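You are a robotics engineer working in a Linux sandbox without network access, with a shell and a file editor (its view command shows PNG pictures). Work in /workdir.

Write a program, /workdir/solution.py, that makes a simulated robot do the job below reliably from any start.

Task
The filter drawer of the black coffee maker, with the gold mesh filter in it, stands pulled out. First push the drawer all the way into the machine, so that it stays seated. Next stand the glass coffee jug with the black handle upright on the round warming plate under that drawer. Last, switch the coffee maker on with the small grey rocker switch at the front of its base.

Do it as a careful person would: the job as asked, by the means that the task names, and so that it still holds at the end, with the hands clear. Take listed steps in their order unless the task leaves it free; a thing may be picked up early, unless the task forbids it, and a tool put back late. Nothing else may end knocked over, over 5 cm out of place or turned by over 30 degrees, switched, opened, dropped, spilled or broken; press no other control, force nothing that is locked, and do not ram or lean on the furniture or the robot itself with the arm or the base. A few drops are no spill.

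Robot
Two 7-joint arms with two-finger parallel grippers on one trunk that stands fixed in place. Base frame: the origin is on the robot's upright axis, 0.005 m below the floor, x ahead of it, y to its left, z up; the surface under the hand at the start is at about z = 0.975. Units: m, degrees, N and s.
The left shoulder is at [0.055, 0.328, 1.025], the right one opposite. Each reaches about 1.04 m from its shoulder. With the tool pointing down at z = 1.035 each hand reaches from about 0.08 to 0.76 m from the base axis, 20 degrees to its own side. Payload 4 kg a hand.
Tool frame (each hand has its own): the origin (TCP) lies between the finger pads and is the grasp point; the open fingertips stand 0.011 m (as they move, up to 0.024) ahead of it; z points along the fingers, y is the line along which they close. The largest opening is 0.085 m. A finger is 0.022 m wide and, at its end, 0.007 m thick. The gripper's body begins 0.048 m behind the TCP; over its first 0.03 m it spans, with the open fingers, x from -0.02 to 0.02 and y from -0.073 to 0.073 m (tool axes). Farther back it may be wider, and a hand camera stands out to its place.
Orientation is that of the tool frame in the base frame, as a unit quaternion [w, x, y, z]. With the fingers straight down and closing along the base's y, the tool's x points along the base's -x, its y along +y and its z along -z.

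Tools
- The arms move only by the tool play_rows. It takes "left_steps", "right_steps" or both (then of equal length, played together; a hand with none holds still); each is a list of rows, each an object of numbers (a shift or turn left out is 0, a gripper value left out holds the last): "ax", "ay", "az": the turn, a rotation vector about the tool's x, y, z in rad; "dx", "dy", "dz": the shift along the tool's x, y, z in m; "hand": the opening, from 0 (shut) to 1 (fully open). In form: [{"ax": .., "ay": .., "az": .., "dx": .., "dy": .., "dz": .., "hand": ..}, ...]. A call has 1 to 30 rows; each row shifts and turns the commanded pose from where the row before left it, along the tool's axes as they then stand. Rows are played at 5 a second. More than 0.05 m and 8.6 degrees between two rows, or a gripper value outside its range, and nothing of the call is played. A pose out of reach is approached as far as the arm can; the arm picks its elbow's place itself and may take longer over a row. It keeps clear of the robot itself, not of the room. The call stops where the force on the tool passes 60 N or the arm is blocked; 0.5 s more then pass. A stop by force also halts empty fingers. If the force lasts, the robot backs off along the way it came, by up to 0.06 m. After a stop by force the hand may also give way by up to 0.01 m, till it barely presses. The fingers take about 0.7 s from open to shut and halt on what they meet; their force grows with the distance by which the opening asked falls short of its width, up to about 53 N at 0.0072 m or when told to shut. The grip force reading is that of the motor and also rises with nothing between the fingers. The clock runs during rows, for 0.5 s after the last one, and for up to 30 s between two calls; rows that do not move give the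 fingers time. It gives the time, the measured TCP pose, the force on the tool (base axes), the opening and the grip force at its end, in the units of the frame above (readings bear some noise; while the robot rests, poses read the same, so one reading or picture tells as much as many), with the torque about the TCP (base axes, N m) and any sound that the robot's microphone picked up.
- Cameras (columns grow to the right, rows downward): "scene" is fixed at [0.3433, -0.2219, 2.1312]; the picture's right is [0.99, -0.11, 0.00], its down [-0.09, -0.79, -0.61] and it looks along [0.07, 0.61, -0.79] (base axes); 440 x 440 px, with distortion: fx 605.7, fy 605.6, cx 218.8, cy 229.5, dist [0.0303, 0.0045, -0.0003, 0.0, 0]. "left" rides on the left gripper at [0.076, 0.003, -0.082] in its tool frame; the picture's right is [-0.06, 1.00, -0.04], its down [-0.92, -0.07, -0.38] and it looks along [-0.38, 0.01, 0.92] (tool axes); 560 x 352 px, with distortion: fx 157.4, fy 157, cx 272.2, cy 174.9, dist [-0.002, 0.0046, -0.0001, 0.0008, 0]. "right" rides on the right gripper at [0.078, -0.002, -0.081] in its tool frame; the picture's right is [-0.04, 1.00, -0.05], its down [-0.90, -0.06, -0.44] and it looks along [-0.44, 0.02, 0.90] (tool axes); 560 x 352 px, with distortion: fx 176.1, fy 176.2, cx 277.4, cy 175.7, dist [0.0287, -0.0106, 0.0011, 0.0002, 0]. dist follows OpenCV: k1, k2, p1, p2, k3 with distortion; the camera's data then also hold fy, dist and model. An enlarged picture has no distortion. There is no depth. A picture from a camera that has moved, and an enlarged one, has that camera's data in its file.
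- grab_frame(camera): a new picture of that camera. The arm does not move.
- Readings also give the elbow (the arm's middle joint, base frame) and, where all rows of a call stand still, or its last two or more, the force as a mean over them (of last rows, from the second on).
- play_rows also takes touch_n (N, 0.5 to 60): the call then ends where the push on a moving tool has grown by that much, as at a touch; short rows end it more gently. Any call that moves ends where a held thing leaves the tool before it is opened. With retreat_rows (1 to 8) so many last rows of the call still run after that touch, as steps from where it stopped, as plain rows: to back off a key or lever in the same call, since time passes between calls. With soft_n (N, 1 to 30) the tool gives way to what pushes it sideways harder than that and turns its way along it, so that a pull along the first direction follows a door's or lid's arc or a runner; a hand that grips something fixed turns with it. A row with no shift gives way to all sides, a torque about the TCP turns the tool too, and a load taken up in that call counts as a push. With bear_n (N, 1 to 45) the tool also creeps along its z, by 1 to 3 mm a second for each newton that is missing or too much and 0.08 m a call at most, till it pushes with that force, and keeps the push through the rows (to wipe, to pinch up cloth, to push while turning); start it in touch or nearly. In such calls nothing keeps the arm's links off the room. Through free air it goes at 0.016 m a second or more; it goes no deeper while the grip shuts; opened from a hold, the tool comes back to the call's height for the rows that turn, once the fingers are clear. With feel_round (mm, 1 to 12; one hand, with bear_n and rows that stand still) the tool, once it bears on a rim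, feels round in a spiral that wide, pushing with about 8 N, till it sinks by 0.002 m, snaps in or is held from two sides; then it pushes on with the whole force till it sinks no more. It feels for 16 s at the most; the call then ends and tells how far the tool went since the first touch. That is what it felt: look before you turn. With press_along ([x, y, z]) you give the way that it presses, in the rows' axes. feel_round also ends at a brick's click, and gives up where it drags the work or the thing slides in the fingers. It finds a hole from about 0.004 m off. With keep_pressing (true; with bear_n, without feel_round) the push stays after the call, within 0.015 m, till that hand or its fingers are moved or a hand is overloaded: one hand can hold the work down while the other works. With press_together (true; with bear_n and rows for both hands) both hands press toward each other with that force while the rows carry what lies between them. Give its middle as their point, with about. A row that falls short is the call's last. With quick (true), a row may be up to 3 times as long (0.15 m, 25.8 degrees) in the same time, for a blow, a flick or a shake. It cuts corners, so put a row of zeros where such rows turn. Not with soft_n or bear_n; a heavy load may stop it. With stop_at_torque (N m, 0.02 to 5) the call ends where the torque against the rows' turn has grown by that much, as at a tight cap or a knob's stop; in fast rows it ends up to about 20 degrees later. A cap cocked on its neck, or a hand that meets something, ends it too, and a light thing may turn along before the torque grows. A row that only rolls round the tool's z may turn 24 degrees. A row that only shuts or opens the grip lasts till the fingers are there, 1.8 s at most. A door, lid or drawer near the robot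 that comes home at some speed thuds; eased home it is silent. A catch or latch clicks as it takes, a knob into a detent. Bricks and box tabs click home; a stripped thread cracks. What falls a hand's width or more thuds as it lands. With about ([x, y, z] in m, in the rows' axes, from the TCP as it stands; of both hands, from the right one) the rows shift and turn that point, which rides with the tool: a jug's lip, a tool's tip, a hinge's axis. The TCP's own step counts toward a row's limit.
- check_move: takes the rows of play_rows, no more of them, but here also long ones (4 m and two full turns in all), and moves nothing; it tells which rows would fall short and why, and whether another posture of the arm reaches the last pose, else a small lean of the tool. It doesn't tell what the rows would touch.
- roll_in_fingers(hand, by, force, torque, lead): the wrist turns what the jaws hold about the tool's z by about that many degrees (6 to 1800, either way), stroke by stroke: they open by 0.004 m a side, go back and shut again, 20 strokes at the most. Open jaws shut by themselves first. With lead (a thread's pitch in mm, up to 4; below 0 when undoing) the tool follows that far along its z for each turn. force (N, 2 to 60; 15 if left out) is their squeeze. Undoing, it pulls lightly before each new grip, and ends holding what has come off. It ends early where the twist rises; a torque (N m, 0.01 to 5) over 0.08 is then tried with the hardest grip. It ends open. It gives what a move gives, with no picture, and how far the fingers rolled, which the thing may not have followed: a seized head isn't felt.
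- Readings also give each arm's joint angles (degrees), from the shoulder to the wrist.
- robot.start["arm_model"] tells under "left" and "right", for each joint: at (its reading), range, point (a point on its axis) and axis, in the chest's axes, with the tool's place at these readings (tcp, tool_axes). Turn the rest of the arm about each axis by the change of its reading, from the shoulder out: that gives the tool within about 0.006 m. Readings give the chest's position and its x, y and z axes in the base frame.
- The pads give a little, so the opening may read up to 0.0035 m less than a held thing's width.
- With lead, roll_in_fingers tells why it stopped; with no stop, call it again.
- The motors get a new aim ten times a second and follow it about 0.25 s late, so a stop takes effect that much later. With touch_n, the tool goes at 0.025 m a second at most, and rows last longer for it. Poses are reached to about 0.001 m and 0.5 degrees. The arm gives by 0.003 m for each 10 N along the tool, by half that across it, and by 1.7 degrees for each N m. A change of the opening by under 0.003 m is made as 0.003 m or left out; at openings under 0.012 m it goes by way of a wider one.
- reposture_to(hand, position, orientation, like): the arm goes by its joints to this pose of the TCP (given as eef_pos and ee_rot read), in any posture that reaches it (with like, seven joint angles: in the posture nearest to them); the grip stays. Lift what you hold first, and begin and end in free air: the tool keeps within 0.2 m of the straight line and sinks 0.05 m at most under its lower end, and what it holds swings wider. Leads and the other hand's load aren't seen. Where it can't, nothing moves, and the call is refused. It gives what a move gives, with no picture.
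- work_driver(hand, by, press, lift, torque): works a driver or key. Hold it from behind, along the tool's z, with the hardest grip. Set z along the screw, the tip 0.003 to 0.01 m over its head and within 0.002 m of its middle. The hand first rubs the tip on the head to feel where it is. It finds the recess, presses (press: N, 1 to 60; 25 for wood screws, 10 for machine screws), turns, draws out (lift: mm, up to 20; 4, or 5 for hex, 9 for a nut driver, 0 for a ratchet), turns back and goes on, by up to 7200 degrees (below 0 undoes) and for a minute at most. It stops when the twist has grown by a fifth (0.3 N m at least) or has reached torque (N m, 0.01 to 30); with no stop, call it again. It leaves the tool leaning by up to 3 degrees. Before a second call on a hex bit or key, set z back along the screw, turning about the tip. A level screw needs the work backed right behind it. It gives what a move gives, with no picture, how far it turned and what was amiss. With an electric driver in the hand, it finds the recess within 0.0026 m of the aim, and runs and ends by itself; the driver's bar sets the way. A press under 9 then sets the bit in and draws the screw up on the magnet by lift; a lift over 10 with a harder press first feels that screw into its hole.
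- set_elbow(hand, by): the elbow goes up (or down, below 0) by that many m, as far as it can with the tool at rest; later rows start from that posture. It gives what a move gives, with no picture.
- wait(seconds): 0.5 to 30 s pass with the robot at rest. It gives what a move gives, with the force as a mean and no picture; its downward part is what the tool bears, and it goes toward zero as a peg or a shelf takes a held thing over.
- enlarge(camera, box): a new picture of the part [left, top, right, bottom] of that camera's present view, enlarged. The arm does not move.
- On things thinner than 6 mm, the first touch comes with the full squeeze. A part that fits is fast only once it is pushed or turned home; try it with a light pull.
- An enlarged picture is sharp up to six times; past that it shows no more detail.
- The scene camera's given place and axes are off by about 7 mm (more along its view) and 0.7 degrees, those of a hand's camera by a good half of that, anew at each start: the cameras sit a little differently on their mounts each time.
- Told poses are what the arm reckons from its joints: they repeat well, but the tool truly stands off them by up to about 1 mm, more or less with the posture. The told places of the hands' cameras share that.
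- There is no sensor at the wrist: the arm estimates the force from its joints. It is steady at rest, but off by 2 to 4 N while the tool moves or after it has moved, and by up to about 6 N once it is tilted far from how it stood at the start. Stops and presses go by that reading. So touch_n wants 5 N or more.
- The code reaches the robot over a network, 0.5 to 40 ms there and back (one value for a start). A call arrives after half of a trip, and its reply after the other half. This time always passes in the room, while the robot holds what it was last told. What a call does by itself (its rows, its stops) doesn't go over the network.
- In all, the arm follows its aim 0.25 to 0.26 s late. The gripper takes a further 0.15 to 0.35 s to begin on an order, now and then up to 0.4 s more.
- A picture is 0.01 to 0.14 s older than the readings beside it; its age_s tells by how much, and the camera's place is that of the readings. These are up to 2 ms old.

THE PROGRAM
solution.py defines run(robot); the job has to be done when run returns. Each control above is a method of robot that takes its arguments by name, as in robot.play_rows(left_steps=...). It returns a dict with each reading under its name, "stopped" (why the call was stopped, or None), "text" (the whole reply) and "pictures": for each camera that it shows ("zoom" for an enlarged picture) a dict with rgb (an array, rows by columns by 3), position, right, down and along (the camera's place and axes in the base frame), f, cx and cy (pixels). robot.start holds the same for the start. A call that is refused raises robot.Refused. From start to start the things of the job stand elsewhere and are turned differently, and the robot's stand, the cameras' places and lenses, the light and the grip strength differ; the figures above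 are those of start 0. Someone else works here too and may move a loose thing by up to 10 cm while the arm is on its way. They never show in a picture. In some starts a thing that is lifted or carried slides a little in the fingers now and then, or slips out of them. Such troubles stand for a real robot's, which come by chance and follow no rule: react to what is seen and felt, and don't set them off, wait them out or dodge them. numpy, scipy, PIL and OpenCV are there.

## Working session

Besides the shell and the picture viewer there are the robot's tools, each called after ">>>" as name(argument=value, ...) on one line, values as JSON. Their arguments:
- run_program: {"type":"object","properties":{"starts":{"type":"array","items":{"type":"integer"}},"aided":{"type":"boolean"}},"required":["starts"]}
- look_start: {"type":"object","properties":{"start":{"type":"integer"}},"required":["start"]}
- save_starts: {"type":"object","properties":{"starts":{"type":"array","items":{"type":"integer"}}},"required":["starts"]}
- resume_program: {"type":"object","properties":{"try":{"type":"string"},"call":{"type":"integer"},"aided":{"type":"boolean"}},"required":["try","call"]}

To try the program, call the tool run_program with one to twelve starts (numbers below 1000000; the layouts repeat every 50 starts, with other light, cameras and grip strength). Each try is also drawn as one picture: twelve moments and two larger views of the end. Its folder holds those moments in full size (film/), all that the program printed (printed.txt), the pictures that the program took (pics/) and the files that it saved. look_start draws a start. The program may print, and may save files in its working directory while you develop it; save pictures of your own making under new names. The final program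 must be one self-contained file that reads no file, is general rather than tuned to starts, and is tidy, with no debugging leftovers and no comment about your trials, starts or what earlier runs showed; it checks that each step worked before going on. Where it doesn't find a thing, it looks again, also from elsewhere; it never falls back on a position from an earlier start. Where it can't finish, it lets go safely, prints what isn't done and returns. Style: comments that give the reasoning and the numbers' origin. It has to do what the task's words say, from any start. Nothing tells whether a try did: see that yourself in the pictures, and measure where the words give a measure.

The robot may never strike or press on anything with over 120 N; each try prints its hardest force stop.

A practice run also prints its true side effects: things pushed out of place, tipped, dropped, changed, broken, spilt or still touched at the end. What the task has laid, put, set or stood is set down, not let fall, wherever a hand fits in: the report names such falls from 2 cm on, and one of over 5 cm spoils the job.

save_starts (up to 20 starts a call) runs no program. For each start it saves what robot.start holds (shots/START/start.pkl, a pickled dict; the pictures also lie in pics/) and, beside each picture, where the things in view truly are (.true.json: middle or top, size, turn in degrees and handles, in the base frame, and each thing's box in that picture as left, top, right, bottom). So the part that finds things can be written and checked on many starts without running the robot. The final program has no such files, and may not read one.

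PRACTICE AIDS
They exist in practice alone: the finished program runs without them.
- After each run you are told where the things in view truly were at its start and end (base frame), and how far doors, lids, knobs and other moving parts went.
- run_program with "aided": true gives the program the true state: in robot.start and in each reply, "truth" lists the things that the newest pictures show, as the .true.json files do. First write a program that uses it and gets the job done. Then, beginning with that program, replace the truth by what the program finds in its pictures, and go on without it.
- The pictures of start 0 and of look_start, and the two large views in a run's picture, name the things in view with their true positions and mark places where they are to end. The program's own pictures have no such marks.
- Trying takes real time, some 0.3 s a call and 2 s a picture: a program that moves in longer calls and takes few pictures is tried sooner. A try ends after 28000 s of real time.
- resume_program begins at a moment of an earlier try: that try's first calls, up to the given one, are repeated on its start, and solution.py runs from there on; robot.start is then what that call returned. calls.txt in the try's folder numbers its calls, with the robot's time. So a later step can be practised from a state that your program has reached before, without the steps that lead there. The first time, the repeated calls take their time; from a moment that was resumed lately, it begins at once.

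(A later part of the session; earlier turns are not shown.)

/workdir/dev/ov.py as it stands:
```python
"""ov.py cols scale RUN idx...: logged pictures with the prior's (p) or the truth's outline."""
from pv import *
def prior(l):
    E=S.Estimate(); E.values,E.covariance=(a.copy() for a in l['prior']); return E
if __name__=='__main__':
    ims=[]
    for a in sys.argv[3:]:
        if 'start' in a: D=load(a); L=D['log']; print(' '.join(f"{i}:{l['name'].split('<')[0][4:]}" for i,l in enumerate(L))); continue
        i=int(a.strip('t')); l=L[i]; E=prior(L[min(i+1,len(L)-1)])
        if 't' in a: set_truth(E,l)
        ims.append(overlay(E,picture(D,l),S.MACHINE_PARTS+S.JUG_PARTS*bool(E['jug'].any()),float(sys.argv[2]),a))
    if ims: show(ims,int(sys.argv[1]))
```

```bash
cd /workdir && cat src/p3_sight.py
```

```text
def solid(points, rounding=0.0, shades=(-1, 0)):
    """A convex body round the points.

    Its shades tell how it looks before the room and before other bodies:
    -1 darker, 1 lighter, 0 either way.
    """
    if rounding:
        grid = np.array(list(itertools.product((-1, -0.42, 0, 0.42, 1), repeat=3)))
        ball = rounding * unit(grid[np.abs(grid).max(1) == 1])
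        points = (np.asarray(points)[:, None] + ball).reshape(-1, 3)
    hull = ConvexHull(points)
    return SimpleNamespace(corners=hull.points[hull.vertices], shades=shades,
                           faces=np.unique(hull.equations.round(6), axis=0))


def corners(box, margin=0.0):
    return np.array(list(itertools.product(*(np.array(box) + ((-margin,), (margin,))).T)))


def block(box, rounding=0.0, shades=(-1, 0)):
    return solid(corners(box, -rounding), rounding, shades)


def lathed(*profile):
    return np.concatenate([ring(radius, height, 48) for radius, height in profile])


def outline(body, eye, spacing):
    """Points on the body's outline, that many radians apart for the eye, and their normals."""
    rays = unit(body.corners - eye)
    middle = unit(rays.mean(0))
    flat = rays @ null_space([middle]) / np.maximum(rays @ middle, 0.05)[:, None]
    loop = ConvexHull(flat).vertices
    loop = np.r_[loop, loop[0]]
    arc = np.r_[0.0, np.cumsum(np.linalg.norm(np.diff(rays[loop], axis=0), axis=1))]
    at = np.arange(spacing / 2, arc[-1], spacing)
    points = np.stack([np.interp(at, arc, values) for values in body.corners[loop].T], 1)
    normals = unit(np.cross(rays[loop[:-1]], rays[loop[1:]]))[np.searchsorted(arc, at) - 1]
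    return points, normals * -np.sign(normals @ middle)[:, None]


def ray_entries(body, eye, points):
    """Where the rays from the eye enter the body: 1 is at the points, inf is nowhere."""
    height = body.faces[:, :3] @ eye + body.faces[:, 3]
    slope = (points - eye) @ body.faces[:, :3].T + 1e-12
    crossing = -height / slope
    entry = np.where(slope < 0, crossing, 0.0).max(1)
    return np.where(entry < np.where(slope > 0, crossing, np.inf).min(1), entry, np.inf)


BODIES = {
    'machine': [
        block(BASE, 0.011), block(COLUMN, 0.011), block(TANK, 0.007), block(LID, 0.0135),
        block(HOUSING), block(SHOULDER),
        solid(lathed((0.0614, 0.0412), (0.0614, 0.0414)), shades=(-1, -1)),  # warming plate
        *(solid(lathed((0.003, 0), (0.003, 0.0002))[:, ::-1] + (-0.0904, y, 0.0214), shades=(-1, 1))
          for y in (-0.0386, -0.0534))],                                     # lamps
    'drawer': [block(DRAWER_FRONT, 0.004), block(PULL, 0.0054), block(TRAY)],
    'rocker': [block(((-0.0054, -0.0117, -0.0112), (0.0042, 0.0117, 0.0105)), 0.0026, (0, 0)),
               block(((-0.0044, -0.0109, -0.0098), (-0.0042, 0.0109, 0.01)), shades=(0, 0))],  # its face
    'jug': [solid(lathed(*BELLY), shades=(0, 0)), solid(lathed(*COLLAR)),
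            solid(lathed((RIM_RADIUS, JUG_HEIGHT), (RIM_RADIUS, JUG_HEIGHT + 0.0005)), shades=(0, 0))],
    'handle': [solid(HANDLE[i:i + 2], 0.0067) for i in range(3)],
    # The open fingers' pads: their black rubber, and the light metal side next to it.
    'pads': [solid(corners(box) * (1, side, 1), shades=(shade, shade)) for side in (-1, 1)
             for box, shade in ((((-0.0101, 0.0423, -0.026), (0.01, 0.0447, 0.0097)), -1),
                                (((0.01, 0.0447, -0.026), (0.0101, 0.05, 0.0097)), 1))],
}
MACHINE_PARTS, JUG_PARTS = ('machine', 'drawer', 'rocker'), ('jug', 'handle')


class Picture:
    """An enlarged picture of the hand's camera that just holds the points, or all its view."""

    def __init__(self, arm, points=None):
        size = np.array(arm.lens['rgb'].shape[1::-1])
        low, part = np.zeros(2), 1.0
        if points is not None:
            seen = (place(inverse(arm.pose), points) - arm.camera) @ arm.camera_axes.T
            pixels = np.clip(self.pixels(arm.lens, seen), 0, size)
            part = np.clip(1.1 * (np.ptp(pixels, axis=0) / size).max(), 1 / 6, 1)
            low = np.clip((pixels.min(0) + pixels.max(0) - part * size) / 2, 0, size - part * size)
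        box = np.r_[low, low + part * size].astype(int).tolist()
        self.data = arm.robot.enlarge(camera=arm.side, box=box)['pictures']['zoom']
        self.side, self.hand, self.opening = arm.side, arm.pose, arm.opening
        axes = Rotation.from_matrix([self.data[name] for name in ('right', 'down', 'along')])
        self.camera = pose_of(self.data['position'], axes.inv())
        grey = cv2.GaussianBlur(self.data['rgb'].mean(2, dtype=np.float32), (0, 0), 0.8)
        # Ratios of brightness don't depend on the light; the offset keeps down the grain.
        self.level = np.log(grey + 0.15 * np.percentile(grey, 90))

    @staticmethod
    def pixels(lens, seen):
        return lens['f'] * seen[..., :2] / np.maximum(seen[..., 2:], 0.005) + (lens['cx'], lens['cy'])

    def without_hand(self):
        """The brightness levels, blanked where the gripper is in the picture."""
        level, half, tip = self.level.copy(), self.opening / 2, tip_reach(self.opening)
        finger = np.r_[corners(((-0.011, half, tip), (0.011, half + 0.008, tip)), 0.002),
                       corners(((-0.02, half, tip - 0.05), (0.02, half + 0.03, tip - 0.045)), 0.002)]
        links = np.r_[finger[8:], corners(((-0.02, 0.008, -0.095), (0.02, 0.065, -0.095)))]
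        body = corners(((-0.036, -0.04, -0.1), (0.036, 0.04, -0.07)))
        to_camera = compose(inverse(self.camera), self.hand)
        for piece in (finger, finger * (1, -1, 1), links, links * (1, -1, 1), body):
            pixels = self.pixels(self.data, place(to_camera, piece)).astype(np.int32)
            cv2.fillConvexPoly(level, cv2.convexHull(pixels), np.nan)
        return level

    def sample(self, level, seen):
        """The levels at points of the camera's frame; NaN where they aren't in view."""
        pixels = self.pixels(self.data, seen)
        return map_coordinates(level, (pixels[..., 1], pixels[..., 0]), order=1, cval=np.nan)


class Estimate:
    """All that is unknown as one vector with its covariance, refined picture by picture."""
    SLOTS = {'left': slice(0, 6), 'right': slice(6, 12),  # how the cameras are off their told poses
             'machine': slice(12, 18), 'scale': 18, 'drawer': 19, 'rocker': 20,
             'jug': slice(21, 27)}                        # its height counts from the counter
    STEPS = np.r_[np.tile([1e-5] * 3 + [1e-3] * 3, 3), 1e-4, 1e-5, 1e-2, [1e-5] * 3, [1e-3] * 3]
    OFFSETS = np.arange(-45, 46)  # the steps across an outline at which its edge is sought

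    def __init__(self):
        self.values, self.covariance = np.zeros(27), np.zeros((27, 27))
        for side in ('left', 'right'):
            self.assume(side, 0.0, (0.003, 0.003, 0.006, 0.3, 0.3, 0.3))

    def __getitem__(self, name):
        return self.values[self.SLOTS[name]].copy()

    def variance(self, name):
        return self.covariance.diagonal()[self.SLOTS[name]]

    def assume(self, name, value, spread):
        """Take it to be about that; with a spread, forget what was known of it."""
        slot = self.SLOTS[name]
        self.values[slot] = value
        if spread is not None:
            self.covariance[slot], self.covariance[:, slot] = 0.0, 0.0
            self.loosen(name, spread)

    def loosen(self, name, spread):
        """Allow that it has changed by about that much; a matrix holds one such change a row."""
        changes = np.zeros((6, len(self.values)))
        if np.ndim(spread):
            changes[:, self.SLOTS[name]] = spread if np.ndim(spread) == 2 else np.diag(spread)
        else:
            changes[0, self.SLOTS[name]] = spread
        self.covariance += changes.T @ changes

    def pose(self, part):
        scale = self['scale']
        machine = shifted(self['machine'], (0, 0, COUNTER_HEIGHT * scale))
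        if part in JUG_PARTS:
            return shifted(self['jug'], (0, 0, machine[2]))
        if part == 'drawer':
            return np.r_[place(machine, (-scale * self['drawer'], 0, 0)), machine[3:]]
        if part == 'rocker':
            return np.r_[place(machine, scale * np.array(ROCKER_PIVOT)), machine[3], 0, self['rocker']]
        return machine

    def bounds(self, parts, margin=0.015):
        """Points round the parts, that far out."""
        return np.concatenate([place(self.pose(part), self['scale'] * body.corners) + margin * step
                               for part in parts for body in BODIES[part]
                               for step in np.r_[np.eye(3), -np.eye(3)]])

    def frame(self, part, picture):
        """The matrix and the shift that take a part's points into the camera's frame."""
        pose, scale = (picture.hand, 1.0) if part == 'pads' else (self.pose(part), self['scale'])
        pose = compose(inverse(compose(picture.camera, self[picture.side])), pose)
        return scale * rotation(pose).as_matrix(), pose[:3]

    def marks(self, picture, parts, spacing=6.0, beyond_view=False):
        """The visible outlines of the parts as marks so many pixels apart, in the camera's frame."""
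        frames = {part: self.frame(part, picture) for part in parts}
        found = []
        for part, (matrix, shift) in frames.items():
            eye = np.linalg.solve(matrix, -shift)
            for index, body in enumerate(BODIES[part]):
                points, normals = outline(body, eye, spacing / picture.data['f'])
                found.append((points @ matrix.T + shift, unit(normals @ matrix.T),
                              *(np.repeat([value], len(points), 0) for value in (body.shades, part, index))))
        columns = [np.concatenate(column) for column in zip(*found)]
        level = picture.level if 'pads' in parts else picture.without_hand()
        in_view = np.isfinite(picture.sample(level, columns[0])) | beyond_view
        points, normals, shades, names, bodies = (column[in_view] for column in columns)
        entries = np.full(len(points), np.inf)
        for part, (matrix, shift) in frames.items():
            back = np.linalg.inv(matrix)
            beside = (points + 0.0004 * normals - shift) @ back.T
            for body in BODIES[part]:
                entries = np.minimum(entries, ray_entries(body, back @ -shift, beside))
            if part == 'machine':  # from above, the wall cabinet hides the back of the lid
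                entries[ray_entries(block(CABINET), back @ -shift, beside) < 1] = 0.0
        shades, shown = np.where(np.isinf(entries), *shades.T), entries > 1
        return SimpleNamespace(points=points[shown], normals=normals[shown], shades=shades[shown],
                               parts=names[shown], bodies=bodies[shown], level=level,
                               outermost=np.isinf(entries[shown]),
                               pixel=np.linalg.norm(points[shown], axis=1) / picture.data['f'])

    def slopes(self, picture, marks):
        """How far each mark moves along its normal with each of the unknowns."""
        slopes = np.zeros((len(marks.points), len(self.values)))
        for part in set(marks.parts):
            own, (matrix, shift) = marks.parts == part, self.frame(part, picture)
            local = (marks.points[own] - shift) @ np.linalg.inv(matrix).T
            for i in np.flatnonzero(self.covariance.diagonal()):
                self.values[i] += self.STEPS[i]
                matrix, shift = self.frame(part, picture)
                self.values[i] -= self.STEPS[i]
                moves = local @ matrix.T + shift - marks.points[own]
                slopes[own, i] = (moves * marks.normals[own]).sum(1) / self.STEPS[i]
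        return slopes

    def edges(self, picture, marks, steps):
        """For each mark, at steps of that length across it: how much like its edge it looks there."""
        across = marks.points[:, None] + (marks.normals * steps[:, None])[:, None] * self.OFFSETS[:, None]
        rise = np.nan_to_num(np.gradient(picture.sample(marks.level, across), axis=1))
        return np.where(marks.shades[:, None] * rise > 0, 0.0, rise ** 2)

    def align(self, picture, parts):
        """Of all that the doubt allows, take what lays the most marks on edges."""
        marks = self.marks(picture, parts)
        variances, directions = np.linalg.eigh(self.covariance)
        root = directions * np.sqrt(np.maximum(variances, 0.0))
        moves = self.slopes(picture, marks) @ root
        steps = np.maximum(marks.pixel, np.linalg.norm(moves, axis=1) / 12)
        edges = self.edges(picture, marks, steps)
        merit = edges / (edges + 0.04 ** 2) * np.where(marks.shades, 1.0, 0.5)[:, None]
        # Only those few directions of the doubt are searched that show in this picture.
        patterns, sizes, turns = np.linalg.svd(moves / steps[:, None], full_matrices=False)
        shows = (np.abs(patterns * sizes) > 1.5).any(0)
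        random = np.random.default_rng(0)
        guesses = 1.3 * random.normal(size=(3000, shows.sum()))
        for slack in (4, 3, 3, 2, 2, 1.5, 1.5, 1, 1):
            blunt = grey_dilation(merit, structure=[-(np.arange(-8, 9) / (2 * slack)) ** 2])
            at = np.rint(guesses @ (patterns * sizes)[:, shows].T).astype(int) - self.OFFSETS[0]
            scores = blunt[np.arange(len(blunt)), np.clip(at, 0, len(self.OFFSETS) - 1)].sum(1)
            best = guesses[np.argsort((guesses ** 2).sum(1) - scores)[:150]]
            a, b, c = random.choice(best, (3, 1500))
            guesses = np.r_[best, a + random.random((1500, 1)) * (b - c)]
        self.values += root @ turns[shows].T @ best[0]

    def fit(self, picture, parts):
        """Draw the parts' outlines onto the picture's edges; the marks tell which ones met an edge."""
        prior = self.values.copy()
        self.align(picture, parts)
        for breadth in (1.5, 1.0):
            marks, start = self.marks(picture, parts), self.values.copy()
            slopes = self.slopes(picture, marks) / marks.pixel[:, None]
            edges, window = self.edges(picture, marks, marks.pixel), breadth * (1.5 + 0.0004 / marks.pixel)
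            for _ in range(10):
                at = slopes @ (self.values - start)
                pull = edges * np.exp(-0.5 * ((self.OFFSETS - at[:, None]) / window[:, None]) ** 2) + 1e-12
                strength = pull.sum(1)
                goal = pull @ self.OFFSETS / strength
                scatter = pull @ self.OFFSETS ** 2 / strength - goal ** 2
                trust = strength ** 2 / (strength ** 2 + (0.001 * window) ** 2)
                trust /= 1 + ((goal - at) / (0.6 * window)) ** 4
                # Neighbouring marks err alike, so only every tenth counts as a reading.
                weights = 0.1 * trust / (scatter + 0.3 + (0.0004 / marks.pixel) ** 2)
                information = slopes.T * weights @ slopes
                covariance = np.linalg.solve(np.eye(len(prior)) + self.covariance @ information,
                                             self.covariance)
                self.values = prior + covariance @ (slopes.T * weights @ (goal - slopes @ (prior - start)))
        self.covariance = covariance
        nearest = np.where(np.abs(self.OFFSETS - at[:, None]) < 0.7 * window[:, None], edges, 0.0)
        marks.met = nearest.max(1) / (nearest.max(1) + 0.03 ** 2)
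        self.fitted = marks
        return self

    def share(self, parts):
        """How well the parts' outlines met edges in the last fit, from 0 to 1; a few marks prove little."""
        met = self.fitted.met[np.isin(self.fitted.parts, parts)]
        return met.sum() / (len(met) + 2)

    def evidence(self, parts):
        """How many more of the parts' marks met an edge than would by chance."""
        return (self.fitted.met[np.isin(self.fitted.parts, parts)] - 0.45).sum()

    def assuming(self, guess):
        """A copy in which the guess, {name: (value, spread)}, replaces what was known."""
        estimate = copy.copy(self)
        estimate.values, estimate.covariance = self.values.copy(), self.covariance.copy()
        for name, (value, spread) in guess.items():
            estimate.assume(name, value, spread)
        return estimate

    def contrast(self, picture, parts, places, reach):
        """With the parts at each place: how much more the brightness changes across their outline than along it."""
        marks = self.marks(picture, parts, 0.025 * picture.data['f'], beyond_view=True)
        matrix, shift = self.frame(parts[0], picture)
        steps = reach * np.array([marks.normals, unit(np.cross(marks.normals, marks.points))])
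        probes = (marks.points + np.array([steps, -steps]) - shift).reshape(-1, 3) @ np.linalg.inv(matrix).T
        turns = Rotation.from_euler('z', -places[:, 3], degrees=True).as_matrix()
        points = probes @ (turns * places[:, 4, None, None]) + places[:, None, :3]
        seen = place(inverse(compose(picture.camera, self[picture.side])), points)
        change = np.subtract(*np.split(picture.sample(marks.level, seen), 2, axis=1))
        across, along = np.split(np.tanh(np.abs(change) / (40 * reach)), 2, axis=1)
        return np.nansum(across - along, 1) / (len(marks.points) + 5)

    def search(self, picture, parts, places, guess, reach, count):
        """The guesses for the most likely few of the places (x, y, z, yaw, scale)."""
        # Places that are seen from about the same side share one outline.
        back = Rotation.from_euler('z', -places[:, 3], degrees=True)
        aspects = np.rint(7 * unit(back.apply(picture.camera[:3] - places[:, :3]))) @ (400, 20, 1)
        scores = np.zeros(len(places))
        for aspect in set(aspects):
            alike = np.flatnonzero(aspects == aspect)
            typical = self.assuming(guess(*places[alike[len(alike) // 2]]))
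            scores[alike] = typical.contrast(picture, parts, places[alike], reach)
        places, guesses = places[np.argsort(-scores)], []
        while len(guesses) < count and len(places):
            guesses.append(guess(*places[0]))
            places = places[(np.abs(places - places[0]) > (0.03, 0.03, 0.02, 10, 1)).any(1)]
        return guesses


class Scene:
    """What is known of the machine and the jug, and the looks that keep it up to date."""
    FOUND = 0.68  # share of an outline on edges: about 0.85 where it belongs, 0.5 by chance

    def __init__(self):
        self.estimate = Estimate()
        self.estimate.assume('drawer', 0.92 * DRAWER_TRAVEL, 0.01)  # it "stands pulled out"
        self.kitchen = None  # the machine's pose before it was touched
        self.jug_known = False

    machine = property(lambda self: self.estimate.pose('machine'))
    jug = property(lambda self: self.estimate.pose('jug'))
    yaw = property(lambda self: self.machine[3])
    inward = property(lambda self: rotation(self.machine).apply((1, 0, 0)))
    scale = property(lambda self: self.estimate['scale'])
    drawer = property(lambda self: self.estimate['drawer'])
    rocker = property(lambda self: self.estimate['rocker'])
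    parts = property(lambda self: MACHINE_PARTS + JUG_PARTS * self.jug_known)

    def point(self, *local):
        return place(self.machine, self.scale * np.array(local, float))

    def local(self, point):
        return place(inverse(self.machine), point) / self.scale

    def obstacles(self, drawer):
        """Pairs of a frame and the boxes in it, with the drawer that far open."""
        if self.kitchen is None:
            return [(np.zeros(6), np.array(UNSEEN))]
        out = np.array(((drawer, 0, 0), (0, 0, 0)))
        machine = [BASE, COLUMN, TANK, HOUSING, SHOULDER, LID, DRAWER_FRONT - out, PULL - out]
        kitchen = KITCHEN if self.jug_known else (*KITCHEN, JUG_ZONE)
        return [(self.machine, self.scale * np.array(machine)),
                (self.kitchen, self.scale * np.array(kitchen))]

    def jug_obstacle(self):
        if not self.jug_known:
            return np.zeros((0, 4))
        balls = jug_balls(self.scale)
        return with_radii(place(self.jug, balls[:, :3]), balls[:, 3])

    def expect_jug(self, pose, spread=None):
        self.estimate.assume('jug', shifted(pose, (0, 0, -self.machine[2])), spread)

    def fits(self, picture, parts, guesses, judged):
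        """A fit from each guess; the first is the one that suits the judged parts best."""
        fits = [self.estimate.assuming(guess).fit(picture, parts) for guess in guesses]
        return sorted(fits, key=lambda fit: -fit.evidence(judged))

    def accept(self, fit, *checks):
        """Take the fit over if it lays each of those groups of parts on edges."""
        good = all(fit.share(parts) > self.FOUND for parts in checks)
        if good:
            self.estimate = fit
        return good

    def see_pads(self, arm):
        """The open fingers' pads are a known target that shows how the camera sits on its mount."""
        pads = np.concatenate([body.corners for body in BODIES['pads']])
        self.estimate.fit(Picture(arm, place(arm.pose, 1.3 * pads)), ['pads'])

    def find_machine(self, arm):
        """Search all of the counter that the robot can reach, in any kitchen's size."""
        def guess(x, y, z, yaw, scale, doubt=0.02):
            return {'machine': ((x, y, 0, yaw, 0, 0), (doubt, doubt, 0.007, 250 * doubt, 0, 0)),
                    'scale': (scale, doubt), 'drawer': (self.drawer, 0.01)}

        grid = itertools.product(np.arange(0.55, 1.1, 0.025), np.arange(-0.7, 0.7, 0.016),
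                                 range(-50, 51, 10), np.arange(0.85, 1.08, 0.02))
        places = np.array([(x, y, COUNTER_HEIGHT * scale, yaw, scale) for x, y, yaw, scale in grid])
        picture = Picture(arm)
        guesses = self.estimate.search(picture, MACHINE_PARTS, places, guess, 0.009, 20)
        fits = self.fits(picture, MACHINE_PARTS, guesses, MACHINE_PARTS)
        # The whole view tells the direction; distance and yaw take an enlarged one.
        picture = Picture(arm, fits[0].bounds(MACHINE_PARTS, 0.04))
        fits = self.fits(picture, MACHINE_PARTS, guesses, MACHINE_PARTS)
        for doubt in (0.02, 0.012, 0.007):
            guesses = [guess(*fit['machine'][:4] + (0, 0, 0, turn * doubt), fit['scale'], doubt)
                       for fit in fits[:3] for turn in (-400, 0, 400)]
            fits = self.fits(picture, MACHINE_PARTS, guesses, MACHINE_PARTS)
        return self.accept(fits[0], MACHINE_PARTS) and self.see_machine(arm)

    def machine_guesses(self, doubt=0.008):
        """A push may have shifted it. Three yaws, as the tank's edges are easily taken for the column's."""
        self.estimate.loosen('machine', (doubt, doubt, 0.0005, 1.5, 0, 0))
        return [{'machine': (self.estimate['machine'] + (0, 0, 0, turn, 0, 0), None)}
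                for turn in (-3, 0, 3)]

    def see_machine(self, arm):
        """See where the machine is and how far its drawer is open."""
        whole = self.estimate.assuming({'drawer': (DRAWER_TRAVEL, 0)}).bounds(MACHINE_PARTS)
        guesses = [{**guess, 'drawer': (opening, 0.008)} for guess in self.machine_guesses()
                   for opening in np.linspace(0, DRAWER_TRAVEL, 9)]
        fit = self.fits(Picture(arm, whole), self.parts, guesses, MACHINE_PARTS)[0]
        if not self.accept(fit, ['machine'], ['drawer']):
            return False
        self.estimate.loosen('drawer', 0.002)
        head = np.r_[self.estimate.bounds(['drawer']), self.point(*corners(LID)[:4])]
        for points in (self.point(*corners(BASE, 0.015)), head):
            self.estimate.fit(Picture(arm, points), self.parts)
        if self.kitchen is None:
            self.kitchen = self.machine
        return True

    def find_jug(self, arm):
        """Search the counter before the machine for the jug's body, then all round it for the handle."""
        def guess(x, y, z, heading, turn):
            return {'jug': ((x, y, z, heading, 0, 0), (0.006, 0.006, 0.001, turn, 0, 0))}

        spots = self.point(*itertools.product(np.arange(-0.5, -0.13, 0.004), np.arange(-0.2, 0.09, 0.004), [0]))
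        places, picture = np.c_[spots, np.tile((0, self.scale), (len(spots), 1))], Picture(arm)
        guesses = self.estimate.search(picture, ['jug'], places, lambda x, y, *_: guess(x, y, 0, 0, 0), 0.003, 8)
        guesses.append(guess(*self.machine[:2], self.scale * PLATE_Z, 0, 0))
        body = self.fits(picture, (*MACHINE_PARTS, 'jug'), guesses, ['jug'])[0]
        picture = Picture(arm, np.r_[body.bounds(['jug']), place(body.pose('jug'), ring(0.11, 0.13, 12))])
        guesses = [guess(*body['jug'][:3], heading, 7) for heading in range(0, 360, 18)]
        fit = self.fits(picture, MACHINE_PARTS + JUG_PARTS, guesses, JUG_PARTS)[0]
        self.jug_known = self.accept(fit, ['jug'], ['handle'])
        return self.jug_known

    def see_jug(self, arm, pose, spread=(0.006, 0.006, 0.002, 6, 0, 0)):
        """Look for the jug at about that pose."""
        self.expect_jug(pose, spread)
        picture = Picture(arm, self.estimate.bounds(JUG_PARTS))
        return self.accept(self.estimate.assuming({}).fit(picture, self.parts), ['jug'], JUG_PARTS)

    def jug_in_place(self, arm):
        """See whether the jug stands where it was last seen or set down, and where exactly."""
        expected = self.jug
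        return self.see_jug(arm, expected) and extent(difference(self.jug, expected), 0.012, 10) < 1

    def see_held_jug(self, arm, hold):
        """Between the pads the jug mostly slides along them and pivots about the closing line."""
        jug = compose(arm.pose, inverse(hold))
        slips = [compose(compose(arm.pose, slip), inverse(hold)) - jug
                 for slip in np.diag((0.005, 0.001, 0.005, 2, 2, 5))]
        return self.see_jug(arm, jug, wrap(slips))

    def see_base(self, arm, doubt=0.008):
        """See where the front of the base is, which may be that far off."""
        picture = Picture(arm, self.point(*corners(((-0.1, -0.16, 0), (0.06, 0.08, 0.045)), 0.015)))
        fits = self.fits(picture, self.parts, self.machine_guesses(doubt), MACHINE_PARTS)
        return self.accept(fits[0], MACHINE_PARTS)

    def see_rocker(self, arm, doubt=0.0):
        """See how the rocker stands; the lamps beside it show where the base is, if that is in doubt."""
        picture = Picture(arm, self.point(*corners(((-0.105, -0.065, -0.005), (-0.085, 0.025, 0.048)))))
        self.estimate.loosen('machine', doubt * np.array((1, 1, 0.5, 300, 0, 0)))
        angles = (-ROCKER_THROW, 0, ROCKER_THROW)
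        for _ in range(2):  # the second fit is free of the pull toward the first guess
            guesses = [{'rocker': (angle, 6)} for angle in angles]
            fit = self.fits(picture, self.parts, guesses, MACHINE_PARTS)[0]
            angles = [fit['rocker']]
        # Where a finger hides it, the picture doesn't even halve the guess's variance.
        return fit.variance('rocker') < 6 ** 2 / 2 and self.accept(fit, MACHINE_PARTS, ['rocker'])
```

```bash
cd /workdir && cat dev/mk.sh dev/ed.py dev/ts.py dev/report.py; cat dev/logger.py; ls runs | tail -20
```

```text
#!/bin/bash
cd /workdir; cat src/p[0-4]*.py dev/logger.py dev/report.py "$@" > solution.py; python3 -m py_compile solution.py && python3 -m pyflakes solution.py 2>/dev/null | head
def sub(path, old, new):
    s=open(path).read(); assert s.count(old)==1,(path,old[:60],s.count(old)); open(path,'w').write(s.replace(old,new))
def between(path,a,b,new):
    s=open(path).read(); i=s.index(a); j=s.index(b,i) if b else len(s); open(path,'w').write(s[:i]+new+s[j:])
H,G,A,P,J=(f'/workdir/src/{f}.py' for f in ('p0_head','p1_geom','p2_arm','p3_sight','p4_job'))
"""The squeeze: one entry a grip: opening, grip force, bearing, rocker, upper tip x, machine x."""
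from pv import *
for r in sys.argv[1:]:
  for p in sorted(glob.glob(f'/workdir/runs/{r}*/log.pkl')):
    D=load(p.split('/')[-2]); m,k,*_=true_state(D['log'][3]['T']); s=p.split('/')[-2]; T=D['tr']; last=0
    for i,t in enumerate(T[:-1]):
        sw=t['T'].get('coffee maker switch'); H=S.compose(S.inverse(m),t['pose'])
        if not sw or H[2]>0.06 or not t['rows'] or 'hand' not in t['rows'][0]: continue
        pv=S.place(S.inverse(m),sw['pivot']); c=S.place(H,[(x,y*t['w']/2,S.tip_reach(t['w'])) for x in(-.011,.011) for y in(-1,1)]); up=c[[0,2]] if c[0,2]>c[1,2] else c[[1,3]]; tip=up[up[:,2].argmin()]
        s+=('\n  ' if i-last>12 else ' | ')+f"w{t['w']*1e3:.0f} g{t['gf']:.0f} B{t['F'][2]:.0f} r{sw['now']:.0f} in{1e3*(tip[0]-pv[0]-0.0065*k):.1f} m{1e3*(pv[0]+0.094*k):.0f}"; last=i
    print(s)

# ---- practice reporting
def errors(sc):
    if 'filter drawer' not in TRUTH: return None
    m, k, d, j, r = true_state(TRUTH); M = sc.machine; c = TRUTH['coffee carafe']
    e = place(inverse(m), sc.point(-0.09, 0, 0.04)) - k * np.array((-0.09, 0, 0.04))
    cen = place(sc.jug, sc.scale * np.array((0.0235, 0, 0.0745)))
    return dict(m='%.0f,%.0f,%.0f,%.1f,k%.0f' % (*(e * 1e3), M[3] - m[3], 1e3 * (sc.scale - k)), d='%.0f/%.0f' % (sc.drawer * 1e3, d * 1e3), r='%.0f/%.0f' % (sc.rocker, r),
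                j='%.0f,%.0f' % (1e3 * np.linalg.norm((cen - c['centre'])[:2]), wrap(sc.jug[3] - j[3])))
SH = []
_acc = Scene.accept
def accept(self, fit, *checks): SH.append(min(fit.share(p) for p in checks)); return _acc(self, fit, *checks)
Scene.accept = accept
def watch(name, tag, keys):
    f = getattr(Scene, name)
    def g(self, *a, **k):
        SH.clear(); ok = f(self, *a, **k); SH.append(1); e = errors(self)
        if e is None: e = dict(m='', d='%.0f' % (1e3 * self.drawer), r='%.0f' % self.rocker, j='')
        odd = [x for x in keys if e[x] and (x in 'dr' or max(abs(float(v)) for v in e[x].split(',')[:4]) > 4)]
        if odd or not ok or min(SH) < 0.76: print(f"{tag}{'' if ok else '!'}{100 * min(SH):.0f}", *(e[x] for x in odd), end='; ')
        return ok
    setattr(Scene, name, g)
for a in (('see_machine', 'M', 'md'), ('find_jug', 'FJ', 'j'), ('jug_in_place', 'J', 'j'), ('see_held_jug', 'H', 'j'), ('see_rocker', 'R', 'r'), ('see_base', 'B', 'm')): watch(*a)
_best = Routes.best
def best(self):
    w = _best(self)
    if w is None: print('-', end=' '); return w
    if hasattr(w, 'grasp'): print('\n', 'turn %.0f' % w.turn[0] if hasattr(w, 'turn') else 'place %d' % w.heading, '%.0fmm p%.0f c%.1f' % (w.grasp.thickness * 1e3, wrap(w.grasp.hand[5] - 90), w.cost), end='; ')
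    if hasattr(w, 'squeeze'): print('\n sq c%.1f w%.0f' % (w.squeeze.cost, 1e3 * w.squeeze.opening), *rotation(w.squeeze.pose).as_euler('ZYZ', degrees=True).round().astype(int), end='; ')
    if w.swing: print('swing', end=' ')
    return w
Routes.best = best

# ---- practice logging
import pickle, time
np.set_printoptions(precision=1, suppress=True, linewidth=200)
LOG, TR, TRUTH, JOB = [], [], {}, []
def true_state(T):
    dr = T['filter drawer']; c = T['coffee carafe']
    a = -np.array(dr['axis']); a /= np.linalg.norm(a)
    k = dr['shut_open'][1] / 0.133
    if 'warming plate' in T:
        k = (dr['handles'][0][2] - T['warming plate']['top'][2]) / 0.235
    o = np.array(dr['handles'][0]) + a * (dr['now'] + 0.108 * k); o[2] -= 0.278 * k
    h = c['yaw'] - 90; d = np.array([np.cos(np.radians(h)), np.sin(np.radians(h)), 0])
    jug = np.r_[(np.array(c['centre']) - 0.0235 * k * d)[:2], c['foot_top_z'][0], h, 0, 0]
    sw = T.get('coffee maker switch', {'now': -12})['now']
    return np.r_[o, np.degrees(np.arctan2(a[1], a[0])), 0, 0], k, dr['now'] / k, jug, sw
import sys
class Tap:
    """The robot, noting every picture."""
    def __init__(s, robot): s.robot = robot; TRUTH.update({t['name']: t for t in robot.start.get('truth', [])})
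    def __getattr__(s, name): return getattr(s.robot, name)
    def enlarge(s, camera, box):
        r = s.robot.enlarge(camera=camera, box=box); f = sys._getframe(1); arm = f.f_locals['arm']
        names = []
        while f is not None and len(names) < 6: names.append(f.f_code.co_name); f = f.f_back
        seen = {t['name']: t for t in r.get('truth', [])}; TRUTH.update(seen)
        LOG.append(dict(name='<'.join(names[1:]), side=camera, pic=r['pictures']['zoom'], pose=arm.pose, opening=arm.opening, T=dict(TRUTH), seen=list(seen), box=box,
                        prior=(JOB[0].scene.estimate.values.copy(), JOB[0].scene.estimate.covariance.copy()), clock=arm.reply['clock']))
        return r
_init = Job.__init__
def init(self, robot): _init(self, robot); JOB[:] = [self]
Job.__init__ = init
_play = Arm.play
def play(self, rows, **o):
    q0, pose0 = self.joints, self.pose
    r = _play(self, rows, **o)
    if not r and not ('left the tool' in self.reply['stopped'] and JOB[0].hold is None): print('STOP', self.reply['stopped'][:60], end='; ')
    TR.append(dict(pose=self.pose, q=self.joints, q0=q0, pose0=pose0, F=self.read('contact_force'), M=self.read('wrist_torque'), w=self.opening, gf=self.read('grip_force'), rows=rows, heard=self.reply.get('heard'), clock=self.reply['clock'], T={t['name']: t for t in self.reply.get('truth', []) if 'coffee' in t['name'] or 'drawer' in t['name']}))
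    return r
Arm.play = play
_run = run
def run(robot):
    try: _run(Tap(robot))
    finally: pickle.dump(dict(start=robot.start, log=LOG, tr=TR), open('log.pkl', 'wb'))
025_start37
025_start6
025_start8
026_start0
027_start27
027_start37
028_start13
028_start2
028_start27
028_start37
029_start13
030_start3
031_start1
031_start10
031_start4
031_start5
031_start6
031_start7
031_start8
031_start9
```

```bash
cd /workdir/dev && export OMP_NUM_THREADS=1; timeout 200 python3 ts.py 026 027 028 029 030 031; cat sq.py; cat pv.py; cat rk.py
```

```text
026_start0
  w48 g10 B25 r-12 in5.2 m22 | w44 g10 B23 r-12 in5.5 m22 | w40 g16 B27 r-6 in5.4 m22 | w35 g20 B28 r12 in4.8 m23 | w33 g21 B27 r12 in3.3 m24
027_start27
  w28 g5 B25 r-12 in5.2 m5 | w24 g5 B25 r-11 in-0.1 m5 | w22 g22 B25 r-10 in-0.2 m5 | w18 g18 B26 r12 in4.9 m5 | w17 g17 B26 r12 in-1.6 m6
027_start37
  w28 g6 B22 r-12 in1.3 m3 | w24 g6 B22 r-12 in1.4 m3 | w19 g7 B21 r-11 in1.3 m3 | w19 g22 B22 r-9 in1.6 m3 | w19 g20 B22 r-9 in1.4 m3
  w29 g7 B21 r-9 in3.2 m-2 | w24 g7 B24 r-9 in3.7 m-2 | w22 g13 B22 r-8 in3.4 m-2 | w18 g18 B23 r10 in3.4 m-2
028_start13
  w30 g3 B8 r-12 in4.8 m5 | w27 g3 B9 r-12 in5.0 m5 | w24 g3 B8 r-12 in4.7 m5 | w22 g19 B10 r-11 in4.2 m5 | w32 g0 B-3 r6 in6.8 m6
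  w30 g4 B9 r6 in4.6 m6 | w27 g4 B8 r6 in4.5 m6 | w24 g3 B9 r6 in4.3 m6 | w32 g0 B-2 r6 in6.6 m6
  w30 g3 B8 r6 in3.7 m6 | w27 g2 B8 r6 in3.7 m6 | w24 g4 B8 r6 in3.7 m6 | w32 g0 B-2 r6 in7.0 m6
  w30 g4 B9 r6 in4.3 m6 | w27 g4 B9 r6 in4.2 m6 | w24 g3 B9 r6 in4.4 m6 | w32 g0 B-1 r6 in7.2 m6
028_start2
  w48 g4 B10 r-12 in11.8 m3 | w44 g5 B10 r-12 in11.8 m3 | w41 g4 B10 r-12 in11.6 m3 | w40 g15 B10 r-11 in12.0 m3 | w37 g17 B17 r-1 in11.4 m3 | w34 g22 B18 r7 in10.8 m4 | w49 g0 B-0 r8 in14.4 m4
  w47 g5 B12 r8 in11.6 m4 | w44 g5 B13 r8 in11.5 m4 | w41 g5 B13 r8 in11.6 m4 | w50 g0 B-1 r8 in15.2 m4
028_start27
  w29 g3 B11 r-12 in-3.6 m4 | w26 g2 B12 r-12 in-3.7 m4 | w23 g6 B11 r-12 in-3.6 m4 | w22 g18 B12 r-8 in-3.6 m4 | w32 g0 B1 r1 in-0.4 m4
  w29 g2 B10 r1 in4.9 m4 | w26 g2 B10 r1 in4.8 m4 | w23 g2 B10 r1 in4.9 m4 | w32 g0 B0 r1 in8.2 m4
  w29 g2 B11 r1 in6.4 m4 | w26 g2 B11 r1 in0.8 m4 | w24 g2 B11 r1 in6.3 m4 | w32 g0 B-0 r1 in9.4 m4
  w29 g2 B14 r1 in5.6 m4 | w26 g2 B12 r1 in5.7 m4 | w23 g3 B14 r1 in5.8 m4 | w32 g0 B1 r1 in9.3 m4
028_start37
  w28 g4 B11 r-12 in2.1 m1 | w26 g3 B12 r-12 in2.2 m1 | w23 g3 B14 r-12 in1.8 m1 | w20 g10 B11 r-12 in1.5 m2 | w18 g15 B13 r-2 in1.5 m2 | w14 g15 B19 r12 in1.3 m2
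029_start13
  w48 g6 B10 r-12 in5.6 m6 | w46 g5 B11 r-12 in5.7 m6 | w42 g6 B11 r-12 in5.7 m6 | w40 g5 B12 r-12 in5.8 m6 | w38 g19 B12 r-12 in5.7 m6 | w50 g0 B-4 r-3 in6.9 m6
  w49 g5 B8 r-3 in6.3 m6 | w45 g6 B9 r-3 in6.2 m6 | w42 g6 B9 r-3 in6.4 m6 | w40 g5 B9 r-3 in6.3 m6 | w35 g1 B-3 r7 in5.7 m6 | w32 g14 B11 r7 in5.1 m6 | w50 g0 B-4 r12 in9.3 m6
  w48 g5 B8 r12 in6.5 m6 | w46 g5 B9 r12 in6.8 m6 | w43 g5 B8 r12 in6.5 m6 | w39 g5 B9 r12 in6.6 m6 | w36 g5 B9 r12 in6.9 m6 | w33 g0 B-1 r12 in6.3 m6 | w50 g0 B-3 r12 in11.3 m6
030_start3
  w47 g4 B11 r-12 in3.6 m5 | w44 g5 B10 r-12 in3.6 m5 | w41 g5 B12 r-12 in3.6 m5 | w38 g4 B13 r-4 in3.7 m5 | w36 g4 B13 r8 in3.7 m5 | w33 g15 B13 r12 in3.7 m5 | w50 g0 B-3 r12 in6.2 m6
031_start1
  w29 g2 B12 r-12 in-4.8 m1 | w26 g2 B14 r-12 in-4.8 m1 | w23 g3 B14 r-12 in3.7 m1 | w20 g3 B14 r-1 in4.2 m1 | w17 g6 B15 r12 in-4.8 m1 | w17 g17 B15 r12 in4.4 m1 | w15 g25 B18 r12 in3.1 m1 | w7 g0 B4 r12 in-8.4 m2 | w31 g0 B4 r-12 in2.9 m2
031_start10
031_start4
  w30 g4 B11 r-12 in5.1 m4 | w26 g4 B10 r-12 in5.2 m4 | w24 g4 B12 r-12 in5.1 m4 | w19 g4 B13 r10 in4.8 m4 | w15 g4 B2 r12 in2.2 m4
031_start5
  w30 g3 B13 r-12 in7.5 m2 | w27 g3 B14 r-12 in7.3 m2 | w24 g6 B14 r-11 in6.3 m3 | w24 g24 B13 r-10 in6.4 m3 | w19 g15 B20 r6 in4.8 m3 | w32 g0 B-2 r7 in11.4 m3
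  w30 g3 B14 r7 in6.0 m3 | w27 g2 B12 r7 in5.9 m3 | w23 g2 B14 r7 in5.9 m3 | w20 g3 B12 r7 in3.2 m3 | w20 g21 B13 r7 in3.3 m3
031_start6
031_start7
  w29 g2 B14 r-12 in0.0 m5 | w26 g3 B15 r-12 in-0.1 m5 | w23 g3 B15 r-12 in-0.0 m5 | w18 g5 B15 r12 in-0.1 m5 | w18 g16 B14 r12 in5.2 m5 | w17 g26 B18 r12 in-0.7 m5 | w10 g0 B3 r10 in-3.2 m5 | w31 g0 B3 r-12 in7.3 m5
  w29 g2 B14 r-12 in-0.2 m5 | w26 g3 B14 r-12 in-0.2 m5 | w23 g2 B14 r-12 in-0.1 m5 | w20 g3 B14 r-0 in0.0 m5 | w15 g2 B2 r12 in-2.6 m6 | w10 g0 B1 r10 in-1.4 m6 | w31 g0 B4 r-12 in8.8 m6
031_start8
  w47 g6 B15 r-12 in7.2 m4 | w45 g6 B16 r-12 in7.2 m4 | w42 g6 B16 r-12 in7.6 m4 | w37 g6 B16 r3 in7.3 m4 | w32 g11 B18 r12 in6.6 m4 | w29 g8 B17 r12 in5.1 m5 | w50 g0 B-0 r12 in10.6 m5
031_start9
  w32 g3 B11 r-12 in7.2 m3 | w28 g3 B10 r-12 in7.4 m3 | w26 g5 B13 r-10 in7.4 m3 | w21 g3 B-0 r12 in6.7 m3 | w15 g2 B0 r12 in2.3 m7 | w34 g0 B0 r12 in9.2 m8
"""Side and top view of the pads at the rocker: sq.py RUN row row ..."""
from pv import *
ims=[]
for arg in sys.argv[1:]:
    if 'start' in arg: D=load(arg); m0,k,*_=true_state(D['log'][3]['T']); continue
    t=D['tr'][int(arg)]; sw=t['T']['coffee maker switch']; ax=np.array(sw['axis']); yaw=np.degrees(np.arctan2(ax[1],ax[0]))-90
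    if abs(S.wrap(yaw-m0[3]))>90: yaw+=180
    m=np.r_[0,0,0,yaw,0,0]; m[:3]=sw['pivot']-S.place(m,k*np.array(S.ROCKER_PIVOT))
    H=S.compose(S.inverse(m),t['pose']); w=t['w']; tip=S.tip_reach(w)
    shapes=[(k*S.corners(S.BASE),(160,160,160)),(S.place(np.r_[k*np.array(S.ROCKER_PIVOT),0,0,sw['now']],k*S.corners(((-0.005,-0.0115,-0.011),(0.004,0.0115,0.011)))),(0,255,0))]
    shapes+=[(S.place(H,S.corners(((-0.011,w/2,tip-0.037),(0.011,w/2+0.007,tip)))*(1,s,1)),c) for s,c in((1,(0,0,255)),(-1,(255,128,0)))]
    im=np.zeros((620,320,3),np.uint8)
    for pts,c in shapes:
        for sub,j,o in((im[:340],2,335),(im[340:],1,140)):
            uv=np.c_[(pts[:,0]+0.125*k)*5000,o-pts[:,j]*5000].astype(int)
            for a in range(8):
                for b in(1,2,4):
                    if not a&b: cv2.line(sub,tuple(map(int,uv[a])),tuple(map(int,uv[a|b])),c,1,cv2.LINE_AA)
    cv2.putText(im,f"{arg} {sw['now']} g{t['gf']:.0f} w{w*1e3:.1f}",(5,612),0,0.5,(255,255,255)); ims.append(im)
    print(arg,S.rotation(H).as_euler('ZYZ',degrees=True).round(),S.rotation(H).as_matrix()[:,1])
cv2.imwrite('/workdir/dev/v.png',np.hstack(ims))
"""Perception bench on logged pictures."""
import sys,pickle,types,glob,cv2,numpy as np,warnings,time
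sys.path.insert(0,'/workdir/dev')
from lg import show,bright,upright
from types import SimpleNamespace as NS
np.set_printoptions(precision=2,suppress=True,linewidth=200)
S=types.ModuleType('S')
for f in ('p0_head','p1_geom','p2_arm','p3_sight'): exec(compile(open(f'/workdir/src/{f}.py').read(),f'/workdir/src/{f}.py','exec'),S.__dict__)
a=open('/workdir/dev/aided_scene.py').read(); exec(a[a.index('def true_state'):a.index('class Scene')])
def load(run): return pickle.load(open(f'/workdir/runs/{run}/log.pkl','rb'))
def picture(D,l):
    arm=NS(lens=D['start']['pictures'][l['side']],side=l['side'],pose=l['pose'],opening=l['opening'],robot=NS(enlarge=lambda **k:{'pictures':{'zoom':l['pic']}}))
    return S.Picture(arm)
def set_truth(E,l,sd=0.0):
    m,k,d,j,r=true_state(l['T']); E.assume('machine',S.shifted(m,(0,0,-0.975*k)),np.array((1,1,1,200,0,0))*sd); E.assume('scale',k,2*sd); E.assume('drawer',d,0); E.assume('rocker',r,0)
    E.assume('jug',S.shifted(j,(0,0,-m[2])),np.array((1,1,0,600,0,0))*sd)
def overlay(E,P,parts,sc=2,name='',marks=None,g=0.55):
    M=E.marks(P,parts) if marks is None else marks; im=bright(P.data,sc,g)
    if marks is None or 'pads' not in parts:
        nan=cv2.resize(np.isnan(M.level).astype(np.uint8),im.shape[1::-1],interpolation=0); cv2.drawContours(im,cv2.findContours(nan,cv2.RETR_LIST,1)[0],-1,(255,120,0),1)
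    for i,(p,s) in enumerate(zip(P.pixels(P.data,M.points),M.shades)):
        c={-1:(0,255,0),0:(0,255,255),1:(255,0,255)}[s]
        if hasattr(M,'met') and M.met[i]<0.5: c=(0,0,255)
        cv2.circle(im,tuple(int(v) for v in ((p+0.5)*sc-0.5)*16),14,c,-1,cv2.LINE_AA,4)
    return upright(im,P.data,name)
RUNS=[r.split('/')[-2] for r in sorted(glob.glob('/workdir/runs/*/log.pkl')) if r.split('/')[-2][:3] in ('011','012','016','017','018','021','022')]
def calibrated(D):
    E=S.Estimate()
    for l in [l for l in D['log'] if l['name']=='pads' and l['opening']>0.08][:3]: E.fit(picture(D,l),['pads'])
    return E
def truth_sheet(items,cols=2,sc=1.4,parts=('machine','drawer','rocker','jug')):
    ims=[]
    for r,name,n in items:
        D=load(r); E=calibrated(D); l=[l for l in D['log'] if l['name']==name][n]; set_truth(E,l); ims.append(overlay(E,picture(D,l),parts,sc,f'{r} {name}'))
    show(ims,cols)
def ba_sheet(items,cols=2,sc=1.4):
    import ba; ba.build(); mounts=pickle.load(open('/workdir/dev/mounts.pkl','rb')); ims=[]
    for r,name,n in items:
        D=load(r); E=S.Estimate(); E.values[:12]=mounts[r.split('_')[1]]; l=[l for l in D['log'] if l['name']==name][n]; set_truth(E,l); ims.append(overlay(E,picture(D,l),ba.parts_of(l),sc,f'{r} {name}'))
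    show(ims,cols)
S.Estimate.machine_pose=lambda self:self.pose('machine')
def replay_arm(D,*ls):
    it=iter(ls); l=ls[0]; a=S.Arm(NS(start=D['start']),l['side'])
    return NS(lens=a.lens,camera=a.camera,camera_axes=a.camera_axes,side=l['side'],pose=l['pose'],opening=l['opening'],robot=NS(enlarge=lambda **k:{'pictures':{'zoom':next(it)['pic']}}))
SHARES=[]
_acc=S.Scene.accept
def _accept(self,fit,*checks): SHARES.append([round(float(fit.share(p)),2) for p in checks]); self.last=fit; return _acc(self,fit,*checks)
S.Scene.accept=_accept
def pmap(f,items):
    from multiprocessing import Pool
    with Pool(2) as p: return p.map(f,items,1)
LATEST=list({r.split('_')[1]:r for r in RUNS}.values())
from ov import *
ims=[]
for a in sys.argv[1:]:
    if 'start' in a: D=load(a); L=D['log']; continue
    l=L[int(a)]; E=prior(l); P=picture(D,l); ang=true_state(l['T'])[4]; E.assume('rocker',ang,0); E.loosen('machine',(0.002,0.002,0.001,0.5,0,0)); E.fit(P,S.MACHINE_PARTS)
    M=E.marks(P,S.MACHINE_PARTS); px=P.pixels(P.data,M.points[M.parts=='rocker']); A_,b_=E.frame('rocker',P); c=P.pixels(P.data,b_); h=0.025*P.data['f']/b_[2]
    up=np.array([l['pic']['right'][2],l['pic']['down'][2]]); A=cv2.getRotationMatrix2D(tuple(c),np.degrees(np.arctan2(up[0],-up[1])),150/h); A[:,2]+=150-c
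    g=cv2.warpAffine(l['pic']['rgb'][...,::-1].copy(),A,(300,300),flags=cv2.INTER_CUBIC).astype(float); im=(255*(g/g.max())**0.6).astype(np.uint8)
    for p in px@A[:,:2].T+A[:,2]: cv2.circle(im,tuple(int(v*16) for v in p),12,(0,255,0),-1,cv2.LINE_AA,4)
    cv2.putText(im,f'{a} {ang}',(3,14),0,0.5,(0,255,255)); ims.append(im)
show(ims,4)
```

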